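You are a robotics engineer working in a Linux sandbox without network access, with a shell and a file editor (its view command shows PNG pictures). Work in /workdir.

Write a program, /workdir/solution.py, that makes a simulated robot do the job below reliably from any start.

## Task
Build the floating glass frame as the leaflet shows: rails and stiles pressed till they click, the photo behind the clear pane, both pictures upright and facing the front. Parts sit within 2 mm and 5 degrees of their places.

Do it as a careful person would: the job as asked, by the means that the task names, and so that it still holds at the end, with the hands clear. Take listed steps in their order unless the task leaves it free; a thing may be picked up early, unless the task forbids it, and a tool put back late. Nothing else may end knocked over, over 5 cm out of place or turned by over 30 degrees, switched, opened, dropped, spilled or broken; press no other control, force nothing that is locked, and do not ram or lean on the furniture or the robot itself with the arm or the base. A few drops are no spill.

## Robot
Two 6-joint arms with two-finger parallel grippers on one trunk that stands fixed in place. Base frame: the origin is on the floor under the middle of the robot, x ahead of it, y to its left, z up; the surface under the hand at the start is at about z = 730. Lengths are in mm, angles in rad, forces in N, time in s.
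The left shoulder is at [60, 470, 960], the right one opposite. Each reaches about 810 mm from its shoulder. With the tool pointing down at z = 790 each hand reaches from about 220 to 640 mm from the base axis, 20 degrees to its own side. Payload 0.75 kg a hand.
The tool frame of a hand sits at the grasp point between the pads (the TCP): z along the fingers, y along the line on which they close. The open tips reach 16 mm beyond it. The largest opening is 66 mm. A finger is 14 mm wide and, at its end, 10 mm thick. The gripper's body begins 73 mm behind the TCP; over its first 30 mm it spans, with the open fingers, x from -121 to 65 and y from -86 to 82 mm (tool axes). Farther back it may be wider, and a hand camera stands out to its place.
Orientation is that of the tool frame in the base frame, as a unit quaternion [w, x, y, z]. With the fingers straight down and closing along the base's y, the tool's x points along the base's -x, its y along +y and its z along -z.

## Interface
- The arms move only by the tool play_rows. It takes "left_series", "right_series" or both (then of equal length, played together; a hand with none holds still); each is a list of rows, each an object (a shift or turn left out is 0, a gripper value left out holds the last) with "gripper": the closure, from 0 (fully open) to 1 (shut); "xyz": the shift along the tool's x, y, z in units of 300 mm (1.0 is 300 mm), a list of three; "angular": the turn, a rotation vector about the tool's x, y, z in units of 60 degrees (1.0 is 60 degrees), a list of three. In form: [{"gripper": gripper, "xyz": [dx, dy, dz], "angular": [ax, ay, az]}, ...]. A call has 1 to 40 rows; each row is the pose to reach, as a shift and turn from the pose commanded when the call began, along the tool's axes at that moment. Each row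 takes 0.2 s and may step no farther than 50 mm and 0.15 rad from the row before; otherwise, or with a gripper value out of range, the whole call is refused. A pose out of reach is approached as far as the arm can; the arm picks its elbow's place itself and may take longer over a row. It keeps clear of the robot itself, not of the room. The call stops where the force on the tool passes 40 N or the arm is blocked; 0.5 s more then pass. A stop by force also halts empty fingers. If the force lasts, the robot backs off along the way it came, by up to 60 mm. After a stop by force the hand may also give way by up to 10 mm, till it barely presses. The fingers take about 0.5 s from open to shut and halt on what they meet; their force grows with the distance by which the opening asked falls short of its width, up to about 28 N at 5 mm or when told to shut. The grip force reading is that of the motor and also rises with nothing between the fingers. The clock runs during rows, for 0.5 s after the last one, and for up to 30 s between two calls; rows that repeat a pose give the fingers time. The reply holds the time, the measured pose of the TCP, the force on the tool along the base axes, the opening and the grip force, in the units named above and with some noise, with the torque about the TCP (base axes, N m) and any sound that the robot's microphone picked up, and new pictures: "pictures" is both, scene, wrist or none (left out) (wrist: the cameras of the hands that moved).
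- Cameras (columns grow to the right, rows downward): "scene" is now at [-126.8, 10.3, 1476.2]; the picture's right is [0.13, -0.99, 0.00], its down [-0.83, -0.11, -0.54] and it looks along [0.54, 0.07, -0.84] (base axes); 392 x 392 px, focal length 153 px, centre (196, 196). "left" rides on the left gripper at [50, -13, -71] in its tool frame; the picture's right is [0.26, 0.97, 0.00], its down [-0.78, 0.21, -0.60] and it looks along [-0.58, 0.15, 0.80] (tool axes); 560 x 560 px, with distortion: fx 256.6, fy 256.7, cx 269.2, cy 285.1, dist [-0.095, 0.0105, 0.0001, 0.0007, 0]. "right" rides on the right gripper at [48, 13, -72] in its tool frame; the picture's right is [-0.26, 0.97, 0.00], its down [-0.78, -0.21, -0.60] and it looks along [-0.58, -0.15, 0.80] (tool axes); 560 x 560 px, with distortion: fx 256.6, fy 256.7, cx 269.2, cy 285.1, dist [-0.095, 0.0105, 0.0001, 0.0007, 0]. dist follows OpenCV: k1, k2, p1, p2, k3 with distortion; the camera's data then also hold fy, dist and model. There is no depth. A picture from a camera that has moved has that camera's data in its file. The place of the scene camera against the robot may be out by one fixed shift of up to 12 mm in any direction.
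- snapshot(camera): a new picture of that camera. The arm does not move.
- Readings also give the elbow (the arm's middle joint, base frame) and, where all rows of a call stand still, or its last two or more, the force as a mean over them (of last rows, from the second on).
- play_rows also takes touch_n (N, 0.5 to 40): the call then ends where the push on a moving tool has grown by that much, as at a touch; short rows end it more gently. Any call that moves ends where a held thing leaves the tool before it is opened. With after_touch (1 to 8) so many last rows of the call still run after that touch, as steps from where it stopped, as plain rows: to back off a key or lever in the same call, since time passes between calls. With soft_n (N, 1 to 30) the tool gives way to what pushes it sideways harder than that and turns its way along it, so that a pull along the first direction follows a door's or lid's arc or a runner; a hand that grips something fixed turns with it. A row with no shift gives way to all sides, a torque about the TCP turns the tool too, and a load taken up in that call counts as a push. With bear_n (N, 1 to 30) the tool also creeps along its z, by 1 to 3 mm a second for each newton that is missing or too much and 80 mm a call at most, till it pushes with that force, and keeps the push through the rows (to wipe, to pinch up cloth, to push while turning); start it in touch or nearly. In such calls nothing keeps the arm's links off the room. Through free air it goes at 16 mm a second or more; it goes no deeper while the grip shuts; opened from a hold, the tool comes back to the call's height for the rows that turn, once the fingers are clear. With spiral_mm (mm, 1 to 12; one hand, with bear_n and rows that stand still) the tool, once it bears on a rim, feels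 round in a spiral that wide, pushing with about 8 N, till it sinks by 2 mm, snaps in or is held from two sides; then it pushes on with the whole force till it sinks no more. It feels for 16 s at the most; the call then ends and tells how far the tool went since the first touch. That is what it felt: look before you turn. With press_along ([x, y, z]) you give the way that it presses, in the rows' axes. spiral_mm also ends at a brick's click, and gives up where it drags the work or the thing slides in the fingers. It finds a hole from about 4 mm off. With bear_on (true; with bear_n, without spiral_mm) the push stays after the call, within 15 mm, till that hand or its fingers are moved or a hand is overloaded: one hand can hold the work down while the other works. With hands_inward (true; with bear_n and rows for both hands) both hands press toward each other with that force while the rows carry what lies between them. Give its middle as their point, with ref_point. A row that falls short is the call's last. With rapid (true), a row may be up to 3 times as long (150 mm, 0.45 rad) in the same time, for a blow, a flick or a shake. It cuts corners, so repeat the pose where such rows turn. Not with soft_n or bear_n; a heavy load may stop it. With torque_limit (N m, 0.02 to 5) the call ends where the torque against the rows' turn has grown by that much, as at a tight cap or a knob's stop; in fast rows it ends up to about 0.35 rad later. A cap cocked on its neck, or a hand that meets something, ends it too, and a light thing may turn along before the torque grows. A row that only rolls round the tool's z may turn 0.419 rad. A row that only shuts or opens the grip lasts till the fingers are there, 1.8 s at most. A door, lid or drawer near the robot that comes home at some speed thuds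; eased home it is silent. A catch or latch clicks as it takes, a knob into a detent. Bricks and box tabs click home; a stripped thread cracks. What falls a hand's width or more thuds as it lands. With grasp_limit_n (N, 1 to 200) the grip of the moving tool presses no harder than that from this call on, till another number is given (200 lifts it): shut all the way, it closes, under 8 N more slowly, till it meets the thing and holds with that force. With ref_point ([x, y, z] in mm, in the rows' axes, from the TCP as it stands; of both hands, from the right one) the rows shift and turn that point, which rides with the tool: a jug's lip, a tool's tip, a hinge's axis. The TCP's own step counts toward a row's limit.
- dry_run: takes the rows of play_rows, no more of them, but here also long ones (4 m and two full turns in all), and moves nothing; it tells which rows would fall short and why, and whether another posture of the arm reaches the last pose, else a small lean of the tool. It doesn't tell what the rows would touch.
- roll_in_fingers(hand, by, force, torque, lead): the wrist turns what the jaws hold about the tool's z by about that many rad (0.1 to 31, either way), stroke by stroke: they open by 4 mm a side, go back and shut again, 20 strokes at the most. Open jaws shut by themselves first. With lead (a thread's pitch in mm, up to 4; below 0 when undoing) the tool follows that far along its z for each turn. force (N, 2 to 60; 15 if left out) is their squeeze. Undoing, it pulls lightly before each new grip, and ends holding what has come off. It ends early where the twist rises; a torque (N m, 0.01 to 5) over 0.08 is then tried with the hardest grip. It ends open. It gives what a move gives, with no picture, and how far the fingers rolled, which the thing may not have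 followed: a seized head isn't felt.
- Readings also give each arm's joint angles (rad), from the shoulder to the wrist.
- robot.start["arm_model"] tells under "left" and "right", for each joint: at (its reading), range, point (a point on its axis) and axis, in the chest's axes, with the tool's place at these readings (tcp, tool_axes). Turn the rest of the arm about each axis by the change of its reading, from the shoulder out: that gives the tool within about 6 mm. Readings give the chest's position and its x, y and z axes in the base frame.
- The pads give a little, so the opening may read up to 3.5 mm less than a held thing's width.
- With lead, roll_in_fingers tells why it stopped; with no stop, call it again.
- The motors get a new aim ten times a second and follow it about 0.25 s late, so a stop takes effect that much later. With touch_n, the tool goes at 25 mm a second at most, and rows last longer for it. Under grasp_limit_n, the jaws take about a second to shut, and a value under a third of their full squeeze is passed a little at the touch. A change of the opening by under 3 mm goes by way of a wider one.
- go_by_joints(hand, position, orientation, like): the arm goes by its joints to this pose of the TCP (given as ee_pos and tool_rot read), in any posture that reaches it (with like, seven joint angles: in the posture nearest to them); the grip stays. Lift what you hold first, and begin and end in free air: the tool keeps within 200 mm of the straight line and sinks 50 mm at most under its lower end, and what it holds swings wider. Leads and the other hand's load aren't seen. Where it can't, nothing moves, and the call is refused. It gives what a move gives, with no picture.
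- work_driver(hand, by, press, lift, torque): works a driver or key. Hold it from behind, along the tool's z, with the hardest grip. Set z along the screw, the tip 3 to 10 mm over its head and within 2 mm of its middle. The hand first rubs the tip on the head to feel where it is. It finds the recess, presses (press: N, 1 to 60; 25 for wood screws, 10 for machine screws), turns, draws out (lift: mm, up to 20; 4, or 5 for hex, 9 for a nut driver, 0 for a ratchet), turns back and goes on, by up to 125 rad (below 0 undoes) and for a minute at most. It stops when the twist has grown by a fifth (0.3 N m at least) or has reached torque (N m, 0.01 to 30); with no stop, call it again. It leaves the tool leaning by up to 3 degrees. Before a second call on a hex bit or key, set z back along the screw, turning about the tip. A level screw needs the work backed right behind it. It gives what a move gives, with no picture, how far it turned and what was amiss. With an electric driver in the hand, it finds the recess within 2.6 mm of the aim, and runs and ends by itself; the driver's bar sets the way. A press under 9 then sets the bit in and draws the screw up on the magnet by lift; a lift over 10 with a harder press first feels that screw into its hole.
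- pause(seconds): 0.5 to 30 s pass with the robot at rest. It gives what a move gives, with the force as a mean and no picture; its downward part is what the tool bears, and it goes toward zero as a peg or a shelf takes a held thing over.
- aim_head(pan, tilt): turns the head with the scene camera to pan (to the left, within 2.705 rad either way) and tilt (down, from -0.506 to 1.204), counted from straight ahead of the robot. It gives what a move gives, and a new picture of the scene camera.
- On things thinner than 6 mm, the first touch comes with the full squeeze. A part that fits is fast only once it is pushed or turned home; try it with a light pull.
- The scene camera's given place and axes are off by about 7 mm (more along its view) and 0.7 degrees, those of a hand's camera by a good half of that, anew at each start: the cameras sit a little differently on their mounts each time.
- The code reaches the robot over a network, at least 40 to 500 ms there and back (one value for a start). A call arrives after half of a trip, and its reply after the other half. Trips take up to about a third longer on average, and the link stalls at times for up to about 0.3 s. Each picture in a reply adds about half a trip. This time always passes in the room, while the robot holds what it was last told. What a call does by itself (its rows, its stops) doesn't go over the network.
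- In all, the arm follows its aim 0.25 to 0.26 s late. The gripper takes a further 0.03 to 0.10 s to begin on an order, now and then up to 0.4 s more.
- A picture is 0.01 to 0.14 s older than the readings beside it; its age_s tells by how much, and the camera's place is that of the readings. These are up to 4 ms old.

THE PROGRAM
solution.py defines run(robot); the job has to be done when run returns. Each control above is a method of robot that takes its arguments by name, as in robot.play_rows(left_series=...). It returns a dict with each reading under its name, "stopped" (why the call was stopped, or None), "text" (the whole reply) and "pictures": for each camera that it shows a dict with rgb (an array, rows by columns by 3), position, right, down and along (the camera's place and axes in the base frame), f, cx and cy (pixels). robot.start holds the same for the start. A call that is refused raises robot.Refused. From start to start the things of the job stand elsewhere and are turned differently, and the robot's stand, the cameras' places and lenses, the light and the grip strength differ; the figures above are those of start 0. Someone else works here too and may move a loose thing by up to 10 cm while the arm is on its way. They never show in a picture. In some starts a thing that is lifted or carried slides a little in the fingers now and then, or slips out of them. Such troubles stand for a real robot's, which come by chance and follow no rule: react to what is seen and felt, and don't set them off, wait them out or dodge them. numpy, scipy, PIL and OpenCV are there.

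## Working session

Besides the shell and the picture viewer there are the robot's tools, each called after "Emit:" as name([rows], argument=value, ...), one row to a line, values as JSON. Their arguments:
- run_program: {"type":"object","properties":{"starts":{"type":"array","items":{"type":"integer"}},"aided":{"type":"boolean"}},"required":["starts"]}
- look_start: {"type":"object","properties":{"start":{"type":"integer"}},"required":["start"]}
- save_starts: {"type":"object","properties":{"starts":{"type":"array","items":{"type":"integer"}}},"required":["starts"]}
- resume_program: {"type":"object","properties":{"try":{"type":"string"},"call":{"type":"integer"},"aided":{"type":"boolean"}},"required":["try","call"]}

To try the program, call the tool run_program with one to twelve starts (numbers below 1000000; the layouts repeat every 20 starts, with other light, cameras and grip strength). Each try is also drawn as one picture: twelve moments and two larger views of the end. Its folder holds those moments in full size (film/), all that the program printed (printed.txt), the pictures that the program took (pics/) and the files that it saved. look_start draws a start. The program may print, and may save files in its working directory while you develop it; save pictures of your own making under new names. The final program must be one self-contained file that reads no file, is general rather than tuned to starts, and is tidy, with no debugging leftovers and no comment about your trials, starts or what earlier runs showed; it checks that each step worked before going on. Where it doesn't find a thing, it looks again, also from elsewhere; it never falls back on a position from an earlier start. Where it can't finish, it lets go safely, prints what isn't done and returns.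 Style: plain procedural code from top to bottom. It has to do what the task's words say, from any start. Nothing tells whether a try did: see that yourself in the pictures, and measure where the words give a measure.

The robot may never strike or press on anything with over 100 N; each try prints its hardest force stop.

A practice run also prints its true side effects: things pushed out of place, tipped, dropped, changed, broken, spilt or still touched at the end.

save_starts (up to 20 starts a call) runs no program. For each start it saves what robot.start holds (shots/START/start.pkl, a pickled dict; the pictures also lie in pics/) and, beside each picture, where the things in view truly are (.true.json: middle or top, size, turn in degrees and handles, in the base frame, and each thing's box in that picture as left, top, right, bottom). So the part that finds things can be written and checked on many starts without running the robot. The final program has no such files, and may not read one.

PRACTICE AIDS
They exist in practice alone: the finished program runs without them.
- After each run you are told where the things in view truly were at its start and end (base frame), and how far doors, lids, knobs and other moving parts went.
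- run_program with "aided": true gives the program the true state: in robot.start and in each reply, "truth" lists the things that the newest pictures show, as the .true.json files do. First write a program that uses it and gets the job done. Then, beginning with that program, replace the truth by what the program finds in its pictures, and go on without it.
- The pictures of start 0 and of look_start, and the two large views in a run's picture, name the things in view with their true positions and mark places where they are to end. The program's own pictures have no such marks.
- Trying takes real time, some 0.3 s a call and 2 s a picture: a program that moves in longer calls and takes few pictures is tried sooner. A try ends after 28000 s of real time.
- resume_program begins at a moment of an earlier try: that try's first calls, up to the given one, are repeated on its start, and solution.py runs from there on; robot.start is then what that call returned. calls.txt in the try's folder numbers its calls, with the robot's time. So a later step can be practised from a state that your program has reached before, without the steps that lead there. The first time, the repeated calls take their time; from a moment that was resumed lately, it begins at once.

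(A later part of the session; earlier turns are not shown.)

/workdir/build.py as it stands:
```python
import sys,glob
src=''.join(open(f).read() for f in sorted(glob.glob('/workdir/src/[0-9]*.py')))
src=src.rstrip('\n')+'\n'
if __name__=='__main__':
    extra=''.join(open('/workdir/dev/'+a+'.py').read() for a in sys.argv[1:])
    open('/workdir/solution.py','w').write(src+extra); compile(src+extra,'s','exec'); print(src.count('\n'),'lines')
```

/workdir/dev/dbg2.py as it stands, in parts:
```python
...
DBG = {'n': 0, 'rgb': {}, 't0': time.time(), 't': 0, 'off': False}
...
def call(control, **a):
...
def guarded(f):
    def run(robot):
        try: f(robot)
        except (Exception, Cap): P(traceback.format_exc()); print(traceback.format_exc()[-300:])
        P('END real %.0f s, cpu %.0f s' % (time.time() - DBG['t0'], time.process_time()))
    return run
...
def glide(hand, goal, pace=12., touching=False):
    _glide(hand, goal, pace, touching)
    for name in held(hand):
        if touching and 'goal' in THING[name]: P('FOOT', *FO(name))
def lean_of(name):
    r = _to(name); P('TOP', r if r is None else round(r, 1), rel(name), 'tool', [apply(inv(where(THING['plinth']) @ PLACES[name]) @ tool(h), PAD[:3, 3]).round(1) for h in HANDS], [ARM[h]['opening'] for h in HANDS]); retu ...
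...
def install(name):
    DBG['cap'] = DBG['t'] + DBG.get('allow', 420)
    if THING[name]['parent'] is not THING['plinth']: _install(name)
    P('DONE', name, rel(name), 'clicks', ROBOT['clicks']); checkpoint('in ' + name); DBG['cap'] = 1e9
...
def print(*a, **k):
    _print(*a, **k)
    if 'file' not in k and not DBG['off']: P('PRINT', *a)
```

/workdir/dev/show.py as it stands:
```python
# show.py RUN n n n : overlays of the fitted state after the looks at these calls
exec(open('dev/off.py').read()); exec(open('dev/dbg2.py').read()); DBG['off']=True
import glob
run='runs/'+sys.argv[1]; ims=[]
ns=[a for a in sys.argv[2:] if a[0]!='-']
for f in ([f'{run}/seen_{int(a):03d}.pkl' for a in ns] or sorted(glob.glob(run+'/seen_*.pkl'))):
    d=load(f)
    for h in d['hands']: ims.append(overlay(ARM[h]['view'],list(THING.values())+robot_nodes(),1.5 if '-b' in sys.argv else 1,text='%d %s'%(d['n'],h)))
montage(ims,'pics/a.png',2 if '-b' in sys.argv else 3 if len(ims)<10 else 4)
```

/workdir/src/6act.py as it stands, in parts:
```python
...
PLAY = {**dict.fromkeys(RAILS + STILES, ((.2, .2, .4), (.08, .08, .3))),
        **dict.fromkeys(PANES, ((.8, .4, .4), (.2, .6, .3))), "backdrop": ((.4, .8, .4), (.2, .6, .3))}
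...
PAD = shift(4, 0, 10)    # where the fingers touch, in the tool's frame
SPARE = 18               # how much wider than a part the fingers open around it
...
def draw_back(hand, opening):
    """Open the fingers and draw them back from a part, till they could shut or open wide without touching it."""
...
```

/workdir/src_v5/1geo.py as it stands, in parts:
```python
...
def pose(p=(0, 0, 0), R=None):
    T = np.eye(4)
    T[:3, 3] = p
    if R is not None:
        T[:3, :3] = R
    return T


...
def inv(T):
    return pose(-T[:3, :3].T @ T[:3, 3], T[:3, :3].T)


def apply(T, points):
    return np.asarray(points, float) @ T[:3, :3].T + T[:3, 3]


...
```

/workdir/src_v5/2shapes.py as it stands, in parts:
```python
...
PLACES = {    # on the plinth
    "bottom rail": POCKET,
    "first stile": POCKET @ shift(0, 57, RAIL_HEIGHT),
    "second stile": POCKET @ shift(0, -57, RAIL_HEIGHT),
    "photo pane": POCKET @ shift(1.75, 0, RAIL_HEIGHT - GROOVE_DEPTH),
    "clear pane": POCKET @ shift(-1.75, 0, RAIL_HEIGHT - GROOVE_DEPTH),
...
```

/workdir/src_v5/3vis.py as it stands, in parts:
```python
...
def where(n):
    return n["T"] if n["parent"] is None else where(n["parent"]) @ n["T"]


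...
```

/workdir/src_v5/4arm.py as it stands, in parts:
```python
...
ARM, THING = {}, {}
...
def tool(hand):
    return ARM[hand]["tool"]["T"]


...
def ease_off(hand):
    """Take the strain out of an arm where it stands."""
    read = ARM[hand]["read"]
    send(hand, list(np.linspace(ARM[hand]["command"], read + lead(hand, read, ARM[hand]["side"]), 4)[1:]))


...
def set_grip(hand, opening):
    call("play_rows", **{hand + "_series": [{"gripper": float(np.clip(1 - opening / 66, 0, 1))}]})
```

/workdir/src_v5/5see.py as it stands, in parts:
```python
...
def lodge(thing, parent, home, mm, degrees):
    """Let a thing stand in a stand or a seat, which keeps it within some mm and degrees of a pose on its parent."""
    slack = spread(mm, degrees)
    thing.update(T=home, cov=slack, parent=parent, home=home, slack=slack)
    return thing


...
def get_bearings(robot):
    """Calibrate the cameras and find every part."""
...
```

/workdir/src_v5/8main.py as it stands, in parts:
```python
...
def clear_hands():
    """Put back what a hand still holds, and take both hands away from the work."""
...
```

```bash
cd /workdir
cat > dev/t17.py <<'EOF'
# practice: backdrop only, repeated releases
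def leave_upright(hand, name):
    width, across = ARM[hand]["width"], where(THING["plinth"])[:3, 0]
    DBG['cap'] = 1e9
    ease_off(hand)
    lodge(THING[name], THING["plinth"], inv(where(THING["plinth"])) @ where(THING[name]), *PLAY[name])
    start = tool(hand)
    def at(): return apply(inv(where(THING['plinth']) @ PLACES[name]) @ tool(hand), PAD[:3, 3])[0]
    x0 = at()
    def go(x, pace): glide(hand, pose(across * (x - x0)) @ start, pace)
    for cycle in range(9):
        room = (3.5, 2.7, 6)[cycle % 3]; leans = []
        if cycle: set_grip(hand, width + 1.5); go((6, -6)[cycle % 2], 3)
        set_grip(hand, width + 2 * room)
        for k in range(6):
            call("pause", seconds=1.5)
            lean = lean_of(name); leans.append('%.1f(%.1f)' % (lean, at()))
            if abs(lean) < 1.3 and abs(at()) < room - 1.5 or k == 5: break
            side = np.sign(lean - at())
            go(side * (2.5 - room), .7)
        set_grip(hand, width + 26)
        call("pause", seconds=1.5)
        print(hand[0], room, *leans, '-> %.1f' % lean_of(name))
    draw_back(hand, width + SPARE + 8)
    print('last %.1f' % lean_of(name))
def run(robot):
    get_bearings(robot)
    install('backdrop')
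    clear_hands()
run = guarded(run)
EOF
python build.py dbg2 t17
```

```text
1770 lines
```

Emit:
run_program(starts=[106,107,112,113,116,118])

```text
start 106: the program ran to its end; ended at 700 s after 307 calls; force stops 0; side effects: none; picture: runs/031_start106/film.png
truly, at the start (base frame, mm): sunset photo pane middle [493.0, 340.0, 816.0], turned -90.0 degrees; clear cover pane middle [568.0, 400.0, 816.0], turned -90.0 degrees; backdrop picture middle [588.0, -155.0, 850.0], turned -90.0 degrees; mortised bottom rail middle [407.0, 342.0, 751.0], turned 154.0 degrees; grooved stile middle [418.0, -82.0, 753.0], turned -88.0 degrees; grooved stile middle [410.0, -136.0, 753.0], turned -93.0 degrees; nailed top rail middle [415.0, -220.0, 747.0], turned -2.0 degrees
truly, at the end (base frame, mm): sunset photo pane middle [493.0, 340.0, 816.0], turned -90.0 degrees; clear cover pane middle [568.0, 400.0, 816.0], turned -90.0 degrees; backdrop picture middle [561.0, 100.0, 852.0], turned -90.0 degrees; mortised bottom rail middle [407.0, 342.0, 751.0], turned 154.0 degrees; grooved stile middle [418.0, -82.0, 753.0], turned -88.0 degrees; grooved stile middle [410.0, -136.0, 753.0], turned -93.0 degrees; nailed top rail middle [415.0, -220.0, 747.0], turned -2.0 degrees; round foot middle [570.0, -395.0, 739.0], turned -90.0 degrees; finial collar middle [570.0, -475.0, 735.0], turned -90.0 degrees
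l 3.5 5.1(1.8) 0.8(0.7) -> 2.2
l 2.7 -4.8(-5.6) -3.3(-0.9) 2.4(0.5) 2.3(0.2) 2.2(0.4) 1.2(-1.1) -> 1.0
l 6 7.0(6.6) -8.0(-3.4) -2.7(3.7) -2.7(3.4) -3.1(2.9) -1.6(3.7) -> -1.8
l 3.5 -6.2(-6.1) -2.1(1.2) -2.9(0.3) 2.1(2.0) 2.9(-1.0) 2.2(-0.2) -> 1.6
l 2.7 5.8(6.1) 2.7(-0.1) 1.9(0.8) 2.6(-0.1) 1.7(-0.2) 1.6(-0.3) -> 2.9
l 6 -6.5(-7.0) -6.5(-4.1) -2.4(3.6) 9.6(4.0) -2.5(-4.4) -2.8(-2.4) -> -3.0
l 3.5 9.4(6.1) -3.1(-0.6) 2.2(1.3) 1.7(-0.9) 1.8(-0.8) 1.6(-1.8) -> 1.4
l 2.7 -5.0(-5.2) -3.1(-0.6) 2.8(0.7) -2.6(-0.2) -1.4(1.3) -2.7(0.0) -> -7.0
l 6 11.3(5.2) 1.5(-3.6) 1.4(-3.2) 1.3(-3.4) -> 1.0
last 1.1

start 107: the program ran to its end; ended at 523 s after 270 calls; force stops 0; side effects: none; picture: runs/031_start107/film.png
truly, at the start (base frame, mm): sunset photo pane middle [443.0, 290.0, 816.0], turned -90.0 degrees; clear cover pane middle [518.0, 350.0, 816.0], turned -90.0 degrees; backdrop picture middle [538.0, -205.0, 850.0], turned -90.0 degrees; mortised bottom rail middle [359.0, 303.0, 751.0], turned -51.0 degrees; grooved stile middle [368.0, -132.0, 753.0], turned -88.0 degrees; grooved stile middle [360.0, -186.0, 753.0], turned -93.0 degrees; nailed top rail middle [365.0, -270.0, 747.0], turned -2.0 degrees; weighted plinth middle [475.0, 50.0, 749.0], turned -90.0 degrees; floating frame parts board middle [425.0, 50.0, 745.0], turned -90.0 degrees; round foot middle [520.0, -445.0, 739.0], turned -90.0 degrees; tapered stem middle [610.0, -445.0, 741.0], turned -90.0 degrees; floating glass frame leaflet middle [753.0, -56.0, 863.0], turned -95.0 degrees; finial collar middle [520.0, -525.0, 735.0], turned -90.0 degrees
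truly, at the end (base frame, mm): sunset photo pane middle [443.0, 290.0, 816.0], turned -90.0 degrees; clear cover pane middle [518.0, 350.0, 816.0], turned -90.0 degrees; backdrop picture middle [511.0, 50.0, 852.0], turned -90.0 degrees; mortised bottom rail middle [359.0, 303.0, 751.0], turned -51.0 degrees; grooved stile middle [368.0, -132.0, 753.0], turned -88.0 degrees; grooved stile middle [360.0, -186.0, 753.0], turned -93.0 degrees; nailed top rail middle [365.0, -270.0, 747.0], turned -2.0 degrees; round foot middle [520.0, -445.0, 739.0], turned -90.0 degrees; finial collar middle [520.0, -525.0, 735.0], turned -90.0 degrees; ball bead middle [520.0, -615.0, 744.0], turned -90.0 degrees
r 3.5 -3.5(-0.1) 1.6(1.2) 0.5(-0.4) -> 0.3
r 2.7 -5.7(-5.7) -4.9(-2.7) 0.6(0.7) -> 0.6
r 6 7.0(6.6) -5.3(-1.6) -3.8(1.9) 0.8(4.3) -> 0.5
r 3.5 -5.4(-5.5) -5.4(-2.1) 4.8(1.9) 0.4(-0.3) -> 0.2
r 2.7 6.2(6.7) 1.5(1.2) 2.3(-0.7) 0.3(-1.0) -> 0.1
r 6 -4.1(-4.3) -4.3(-5.3) -4.2(-3.5) 0.2(3.7) -> 0.2
r 3.5 7.3(6.4) -3.6(-0.7) 4.6(1.4) 0.5(-1.2) -> 0.3
r 2.7 -6.3(-6.5) -3.9(-1.4) 0.1(1.5) 0.5(0.4) -> 0.2
r 6 6.5(6.2) -8.2(-2.2) -5.1(0.7) 4.4(6.2) 4.1(3.2) 0.2(-4.4) -> 0.2
last 0.3

start 112: the program ran to its end; ended at 556 s after 267 calls; force stops 0; side effects: none; picture: runs/031_start112/film.png
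truly, at the start (base frame, mm): sunset photo pane middle [443.0, 340.0, 816.0], turned -90.0 degrees; clear cover pane middle [518.0, 400.0, 816.0], turned -90.0 degrees; backdrop picture middle [538.0, -155.0, 850.0], turned -90.0 degrees; mortised bottom rail middle [371.0, 333.0, 751.0], turned 108.0 degrees; grooved stile middle [368.0, -82.0, 753.0], turned -88.0 degrees; grooved stile middle [360.0, -136.0, 753.0], turned -93.0 degrees; nailed top rail middle [380.0, -237.0, 747.0], turned -145.0 degrees; floating frame parts board middle [425.0, 100.0, 745.0], turned -90.0 degrees; weighted plinth middle [475.0, 100.0, 749.0], turned -90.0 degrees
truly, at the end (base frame, mm): sunset photo pane middle [443.0, 340.0, 816.0], turned -90.0 degrees; clear cover pane middle [518.0, 400.0, 816.0], turned -90.0 degrees; backdrop picture middle [509.0, 100.0, 852.0], turned -90.0 degrees; mortised bottom rail middle [371.0, 333.0, 751.0], turned 108.0 degrees; grooved stile middle [368.0, -82.0, 753.0], turned -88.0 degrees; grooved stile middle [360.0, -136.0, 753.0], turned -93.0 degrees; nailed top rail middle [380.0, -237.0, 747.0], turned -145.0 degrees; round foot middle [520.0, -395.0, 739.0], turned -90.0 degrees; finial collar middle [520.0, -475.0, 735.0], turned -90.0 degrees; ball bead middle [520.0, -565.0, 744.0], turned -90.0 degrees
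r 3.5 0.0(-0.2) -> 0.2
r 2.7 -6.9(-5.9) -1.7(0.9) 0.4(0.5) -> -3.0
r 6 7.5(7.0) -6.4(-3.7) 9.6(3.7) 0.3(-4.2) -> 0.4
r 3.5 -6.3(-6.4) -5.5(-2.2) 1.0(2.7) 0.8(0.9) -> 0.7
r 2.7 6.0(6.3) 0.7(1.2) -> 0.7
r 6 -5.0(-5.7) -5.0(-4.1) 9.4(3.4) -8.9(-3.2) 1.0(3.9) -> 0.7
r 3.5 7.5(6.8) -3.9(-1.7) 1.4(1.4) 1.0(2.6) 0.8(2.2) 0.8(0.4) -> 0.7
r 2.7 -4.7(-5.2) -3.4(-1.3) 0.2(1.7) 0.9(0.7) -> 0.6
r 6 6.1(6.7) 5.7(2.5) -3.5(-2.8) -3.7(2.4) 9.9(3.9) -3.9(-2.3) -> -4.2
last -4.2

start 113: the program ran to its end; ended at 567 s after 305 calls; force stops 0; side effects: none; picture: runs/031_start113/film.png
truly, at the start (base frame, mm): sunset photo pane middle [543.0, 290.0, 816.0], turned -90.0 degrees; clear cover pane middle [618.0, 350.0, 816.0], turned -90.0 degrees; backdrop picture middle [638.0, -205.0, 850.0], turned -90.0 degrees; mortised bottom rail middle [435.0, 290.0, 751.0], turned -86.0 degrees; grooved stile middle [468.0, -132.0, 753.0], turned -88.0 degrees; grooved stile middle [460.0, -186.0, 753.0], turned -93.0 degrees; nailed top rail middle [465.0, -270.0, 747.0], turned -2.0 degrees; floating frame parts board middle [525.0, 50.0, 745.0], turned -90.0 degrees; weighted plinth middle [575.0, 50.0, 749.0], turned -90.0 degrees
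truly, at the end (base frame, mm): sunset photo pane middle [543.0, 290.0, 816.0], turned -90.0 degrees; clear cover pane middle [618.0, 350.0, 816.0], turned -90.0 degrees; backdrop picture middle [608.0, 50.0, 852.0], turned -90.0 degrees; mortised bottom rail middle [435.0, 290.0, 751.0], turned -86.0 degrees; grooved stile middle [468.0, -132.0, 753.0], turned -88.0 degrees; grooved stile middle [460.0, -186.0, 753.0], turned -93.0 degrees; nailed top rail middle [465.0, -270.0, 747.0], turned -2.0 degrees
l 3.5 4.2(1.8) -4.2(0.4) -4.9(0.8) 4.4(1.9) -5.6(-2.6) 5.0(2.7) -> 10.8
l 2.7 -6.5(-6.7) -3.7(1.4) -4.2(0.6) -4.6(0.5) -4.7(0.5) -5.0(0.3) -> -4.3
l 6 -0.1(6.8) 0.3(3.5) -> 0.3
l 3.5 -8.3(-6.7) -4.7(2.7) -3.9(1.4) -8.9(0.5) -4.4(2.9) -5.4(0.1) -> -9.8
l 2.7 0.2(7.2) 0.3(1.2) -> 9.9
l 6 -8.0(-6.0) -8.6(4.2) -4.2(4.4) -8.5(3.9) -8.6(3.2) -4.5(4.2) -> -8.7
l 3.5 4.6(6.7) 3.1(0.8) -0.0(-0.2) -> 11.3
l 2.7 -7.9(-7.1) -3.9(1.4) -5.5(-0.4) -3.8(1.4) -4.0(0.3) -3.9(1.4) -> -3.9
l 6 -3.7(6.6) -8.6(2.9) -3.4(3.8) -4.4(2.4) -5.5(5.4) -3.4(3.7) -> -3.2
last -4.3

start 116: the program ran to its end; ended at 587 s after 295 calls; force stops 0; side effects: none; picture: runs/031_start116/film.png
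truly, at the start (base frame, mm): sunset photo pane middle [493.0, 340.0, 816.0], turned -90.0 degrees; clear cover pane middle [568.0, 400.0, 816.0], turned -90.0 degrees; backdrop picture middle [588.0, -155.0, 850.0], turned -90.0 degrees; mortised bottom rail middle [385.0, 340.0, 751.0], turned -86.0 degrees; grooved stile middle [418.0, -82.0, 753.0], turned -88.0 degrees; grooved stile middle [410.0, -136.0, 753.0], turned -93.0 degrees; nailed top rail middle [411.0, -236.0, 747.0], turned 46.0 degrees; floating frame parts board middle [475.0, 100.0, 745.0], turned -90.0 degrees; weighted plinth middle [525.0, 100.0, 749.0], turned -90.0 degrees; round foot middle [570.0, -395.0, 739.0], turned -90.0 degrees; tapered stem middle [660.0, -395.0, 741.0], turned -90.0 degrees
truly, at the end (base frame, mm): sunset photo pane middle [493.0, 340.0, 816.0], turned -90.0 degrees; clear cover pane middle [568.0, 400.0, 816.0], turned -90.0 degrees; backdrop picture middle [561.0, 100.0, 852.0], turned -90.0 degrees; mortised bottom rail middle [385.0, 340.0, 751.0], turned -86.0 degrees; grooved stile middle [418.0, -82.0, 753.0], turned -88.0 degrees; grooved stile middle [410.0, -136.0, 753.0], turned -93.0 degrees; nailed top rail middle [411.0, -236.0, 747.0], turned 46.0 degrees; round foot middle [570.0, -395.0, 739.0], turned -90.0 degrees; finial collar middle [570.0, -475.0, 735.0], turned -90.0 degrees; ball bead middle [570.0, -565.0, 744.0], turned -90.0 degrees
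l 3.5 -3.5(-0.0) 4.7(1.9) -4.7(-2.3) 4.3(1.3) 2.8(-0.8) -5.1(-2.0) -> -5.2
l 2.7 -5.1(-5.0) -3.9(-0.9) 1.0(1.3) 0.8(0.3) -> 0.7
l 6 6.0(5.8) -6.5(-3.9) 6.1(3.9) -8.0(-4.4) -2.0(4.6) 9.3(4.0) -> 10.0
l 3.5 -6.3(-5.6) -2.7(1.1) -3.1(0.2) 1.5(1.9) 1.3(1.0) -> 1.0
l 2.7 6.3(5.7) 0.7(-0.9) -> 6.5
l 6 -5.5(-5.4) -1.5(5.4) 7.9(2.6) -9.2(-3.4) -3.9(3.4) -2.9(3.9) -> -9.0
l 3.5 5.3(5.4) 1.3(0.5) -> 1.1
l 2.7 -5.9(-5.4) -4.6(-1.4) 1.9(1.6) -3.6(-0.3) 1.8(2.5) 0.3(-1.4) -> -6.6
l 6 6.4(6.5) 6.1(2.8) -8.8(-3.1) -4.2(3.9) -2.3(4.4) 2.2(3.0) -> 1.9
last 0.8

start 118: the program ran to its end; ended at 555 s after 248 calls; force stops 0; side effects: none; picture: runs/031_start118/film.png
truly, at the start (base frame, mm): sunset photo pane middle [443.0, 290.0, 816.0], turned -90.0 degrees; clear cover pane middle [518.0, 350.0, 816.0], turned -90.0 degrees; backdrop picture middle [538.0, -205.0, 850.0], turned -90.0 degrees; mortised bottom rail middle [335.0, 290.0, 751.0], turned -86.0 degrees; grooved stile middle [368.0, -132.0, 753.0], turned -88.0 degrees; grooved stile middle [360.0, -186.0, 753.0], turned -93.0 degrees; nailed top rail middle [365.0, -270.0, 747.0], turned -2.0 degrees; floating frame parts board middle [425.0, 50.0, 745.0], turned -90.0 degrees; weighted plinth middle [475.0, 50.0, 749.0], turned -90.0 degrees; floating glass frame leaflet middle [747.0, 86.0, 863.0], turned -86.0 degrees
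truly, at the end (base frame, mm): sunset photo pane middle [443.0, 290.0, 816.0], turned -90.0 degrees; clear cover pane middle [518.0, 350.0, 816.0], turned -90.0 degrees; backdrop picture middle [511.0, 49.0, 852.0], turned -90.0 degrees; mortised bottom rail middle [335.0, 290.0, 751.0], turned -86.0 degrees; grooved stile middle [368.0, -132.0, 753.0], turned -88.0 degrees; grooved stile middle [360.0, -186.0, 753.0], turned -93.0 degrees; nailed top rail middle [365.0, -270.0, 747.0], turned -2.0 degrees; round foot middle [520.0, -445.0, 739.0], turned -90.0 degrees; finial collar middle [520.0, -525.0, 735.0], turned -90.0 degrees; ball bead middle [520.0, -615.0, 744.0], turned -90.0 degrees
r 3.5 4.8(1.7) -3.7(-0.7) 0.7(1.0) -> 0.5
r 2.7 -4.7(-5.3) 0.3(0.1) -> 7.4
r 6 7.9(5.9) -9.7(-4.6) -2.3(3.9) 7.3(4.0) -6.6(-3.2) -3.0(3.1) -> -9.0
r 3.5 -5.9(-5.2) -1.7(1.5) -2.2(1.1) 4.6(1.7) -3.4(-1.4) -3.7(-0.5) -> -4.0
r 2.7 6.2(6.7) -1.1(1.0) -> -9.9
r 6 -9.3(-6.5) 7.2(3.1) -8.1(-2.6) -2.5(3.3) 8.7(3.1) 0.7(-2.8) -> 0.5
r 3.5 6.5(7.1) 4.9(1.9) -3.5(-1.5) 4.3(1.4) 0.4(-1.5) -> 0.4
r 2.7 -7.4(-6.7) -2.6(0.0) 1.1(1.2) -> 0.9
r 6 5.4(5.5) 5.1(4.3) -9.3(-3.6) -2.0(3.7) 1.5(4.6) 1.2(3.2) -> 0.8
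last 0.9
```

```bash
cd /workdir; grep "TOP\|PLAN" runs/031_start113/log.txt | sed -E 's/array//g; s/ +/ /g' | cut -c1-150 | head -34; n=$(grep TOP runs/031_start113/log.txt | sed -E 's/^\[([0-9]+).*/\1/' | sed -n '9p;14p;15p' | tr '\n' ' '); echo $n; python dev/show.py 031_start113 $n
```

```text
[11 91s] PLAN backdrop right cost 2.5 pad [ 0. -32. 203.] dir [ 0. 0.95 -0.31] camx [-0. 0.31 0.95] stop [-104.45 -88.54 177.04 0. 0. 1.36] 9.0s
[23 125s] PLAN backdrop left cost 3.1 pad [ 0. 48. 203.] dir [ 0. -0.95 -0.31] camx [-0. 0.31 -0.95] stop None 0.3s
[77 202s] TOP 4.2 [-1.28 -0.17 1.81 -0.16 1.47 -0.2 ] tool [([ 1.8, 43.8, 201.8]), ([-92.9, -71.3, 173. ])] [11.8, 65.8]
[81 209s] TOP -4.2 [-0.8 -0.02 1.5 -0.09 -0.9 -0.13] tool [([ 0.4, 43.5, 202.1]), ([-92.8, -71.3, 172.8])] [11.8, 65.8]
[85 215s] TOP -4.9 [-0.74 0.09 1.66 0.05 -1.11 -0.16] tool [([ 0.8, 43.7, 203.5]), ([-92.7, -71.2, 172.5])] [11.8, 65.8]
[89 222s] TOP 4.4 [-1.08 -0.11 1.49 -0.13 1.46 -0.2 ] tool [([ 1.9, 42.9, 203.8]), ([-92.6, -71.3, 172.3])] [11.8, 65.8]
[93 229s] TOP -5.6 [-0.94 -0.08 1.46 -0.16 -1.23 -0.18] tool [([ -2.6, 44.1, 199.6]), ([-92.6, -71.3, 172.2])] [11.8, 65.8]
[97 235s] TOP 5.0 [-1.14 -0.14 1.56 -0.16 1.63 -0.18] tool [([ 2.7, 44.3, 202.9]), ([-92.6, -71.3, 172. ])] [11.8, 65.8]
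[101 241s] TOP 10.8 [-0.95 0.13 1.63 0.02 3.15 0.02] tool [([ 3.6, 44.9, 202.6]), ([-92.9, -71.3, 172.2])] [30.6, 65.8]
[107 250s] TOP -6.5 [-0.77 0.12 1.33 -0.24 -1.53 0.01] tool [([ -6.7, 44.6, 196.8]), ([-92.8, -71.4, 172.2])] [9.9, 65.8]
[111 258s] TOP -3.7 [-0.67 -0.05 1.4 -0.15 -0.82 0.03] tool [([ 1.4, 44.8, 208.3]), ([-92.9, -71.3, 171.9])] [9.9, 65.8]
[115 266s] TOP -4.2 [-0.69 0.09 1.5 -0.09 -0.94 0.04] tool [([ 0.6, 43.7, 199.1]), ([-92.7, -71.3, 171.8])] [9.9, 65.8]
[119 272s] TOP -4.6 [-0.73 0.14 1.52 -0.09 -1.02 0.07] tool [([ 0.5, 43.6, 199.2]), ([-92.7, -71.3, 171.8])] [9.9, 65.8]
[123 279s] TOP -4.7 [-0.73 0.16 1.66 -0.09 -1.06 0.03] tool [([ 0.5, 43.2, 199.7]), ([-92.7, -71.3, 171.9])] [9.9, 65.8]
[127 285s] TOP -5.0 [-0.78 0.03 1.56 -0.08 -1.12 -0.05] tool [([ 0.3, 44.1, 203.2]), ([-92.7, -71.3, 171.8])] [9.9, 65.8]
[131 290s] TOP -4.3 [-0.82 0.16 1.41 -0.1 -0.92 0.26] tool [([ 0.2, 44.5, 204.9]), ([-92.6, -71.4, 171.8])] [31.2, 65.8]
[137 299s] TOP -0.1 [-0.66 -0.07 1.61 0.01 0.16 -0.12] tool [([ 6.8, 44.1, 205.5]), ([-92.8, -71.4, 171.8])] [16.2, 65.8]
[141 306s] TOP 0.3 [-0.79 -0.04 1.64 -0. 0.29 -0.03] tool [([ 3.5, 44. , 197.6]), ([-92.7, -71.4, 171.8])] [16.2, 65.8]
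[145 310s] TOP 0.3 [-0.73 0.07 1.67 0.02 0.27 0.01] tool [([ 3.5, 43.7, 197.9]), ([-92.7, -71.4, 171.8])] [30.0, 65.8]
[151 318s] TOP -8.3 [-0.57 0.11 1.31 -0.14 -2.07 0.17] tool [([ -6.7, 43. , 198.3]), ([-92.7, -71.4, 171.8])] [11.8, 65.8]
[155 326s] TOP -4.7 [-0.65 0.05 1.48 -0.1 -1.07 -0. ] tool [([ 2.7, 43.6, 204.1]), ([-92.8, -71.4, 171.6])] [11.8, 65.8]
[159 332s] TOP -3.9 [-0.72 0.16 1.34 -0.17 -0.84 0.15] tool [([ 1.4, 44.3, 199.4]), ([-92.6, -71.4, 171.5])] [11.8, 65.8]
[163 338s] TOP -8.9 [-0.48 -0.16 1.74 0.15 -2.23 -0.28] tool [([ 0.5, 43.3, 203.1]), ([-92.5, -71.4, 171.6])] [11.8, 65.8]
[167 345s] TOP -4.4 [-0.67 0.02 1.5 -0.09 -1. 0.01] tool [([ 2.9, 43.8, 202.9]), ([-92.7, -71.4, 171.6])] [11.8, 65.8]
[171 351s] TOP -5.4 [-0.75 -0.02 1.2 -0.19 -1.24 0.09] tool [([ 0.1, 43.9, 200. ]), ([-92.5, -71.4, 171.6])] [11.8, 65.8]
[175 357s] TOP -9.8 [-0.57 -0.07 1.66 0.03 -2.47 -0.18] tool [([ 0.4, 43.5, 201.3]), ([-92.4, -71.4, 171.6])] [30.7, 65.8]
[181 365s] TOP 0.2 [-0.77 -0.08 1.49 0.04 0.25 -0.08] tool [([ 7.2, 42.7, 208.9]), ([-92.5, -71.4, 171.5])] [9.3, 65.8]
[185 374s] TOP 0.3 [-0.78 0.18 1.31 -0.08 0.28 0.23] tool [([ 1.2, 43.8, 197.9]), ([-92.4, -71.4, 171.6])] [9.3, 65.8]
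[189 379s] TOP 9.9 [-0.66 0.45 1.34 0.19 2.82 0.53] tool [([ 1.3, 44.3, 198.6]), ([-92.5, -71.4, 171.5])] [30.4, 65.8]
[195 387s] TOP -8.0 [-0.47 0.34 1.35 -0.11 -1.99 0.54] tool [([ -6. , 43.7, 200.5]), ([-92.5, -71.4, 171.7])] [16.3, 65.8]
[199 396s] TOP -8.6 [-0.46 -0.14 1.81 0.14 -2.16 -0.26] tool [([ 4.2, 43.7, 203.2]), ([-92.6, -71.4, 171.6])] [16.3, 65.8]
[203 402s] TOP -4.2 [-0.66 0.07 1.22 -0.21 -0.94 0.09] tool [([ 4.4, 44. , 201.8]), ([-92.6, -71.4, 171.6])] [16.3, 65.8]
[207 408s] TOP -8.5 [-0.43 -0.1 1.73 0.13 -2.15 -0.25] tool [([ 3.9, 43.8, 203. ]), ([-92.4, -71.4, 171.5])] [16.3, 65.8]
[211 414s] TOP -8.6 [-0.57 -0.03 1.73 0.06 -2.14 -0.18] tool [([ 3.2, 43.4, 196.8]), ([-92.5, -71.4, 171.5])] [16.3, 65.8]
111 131 137
```

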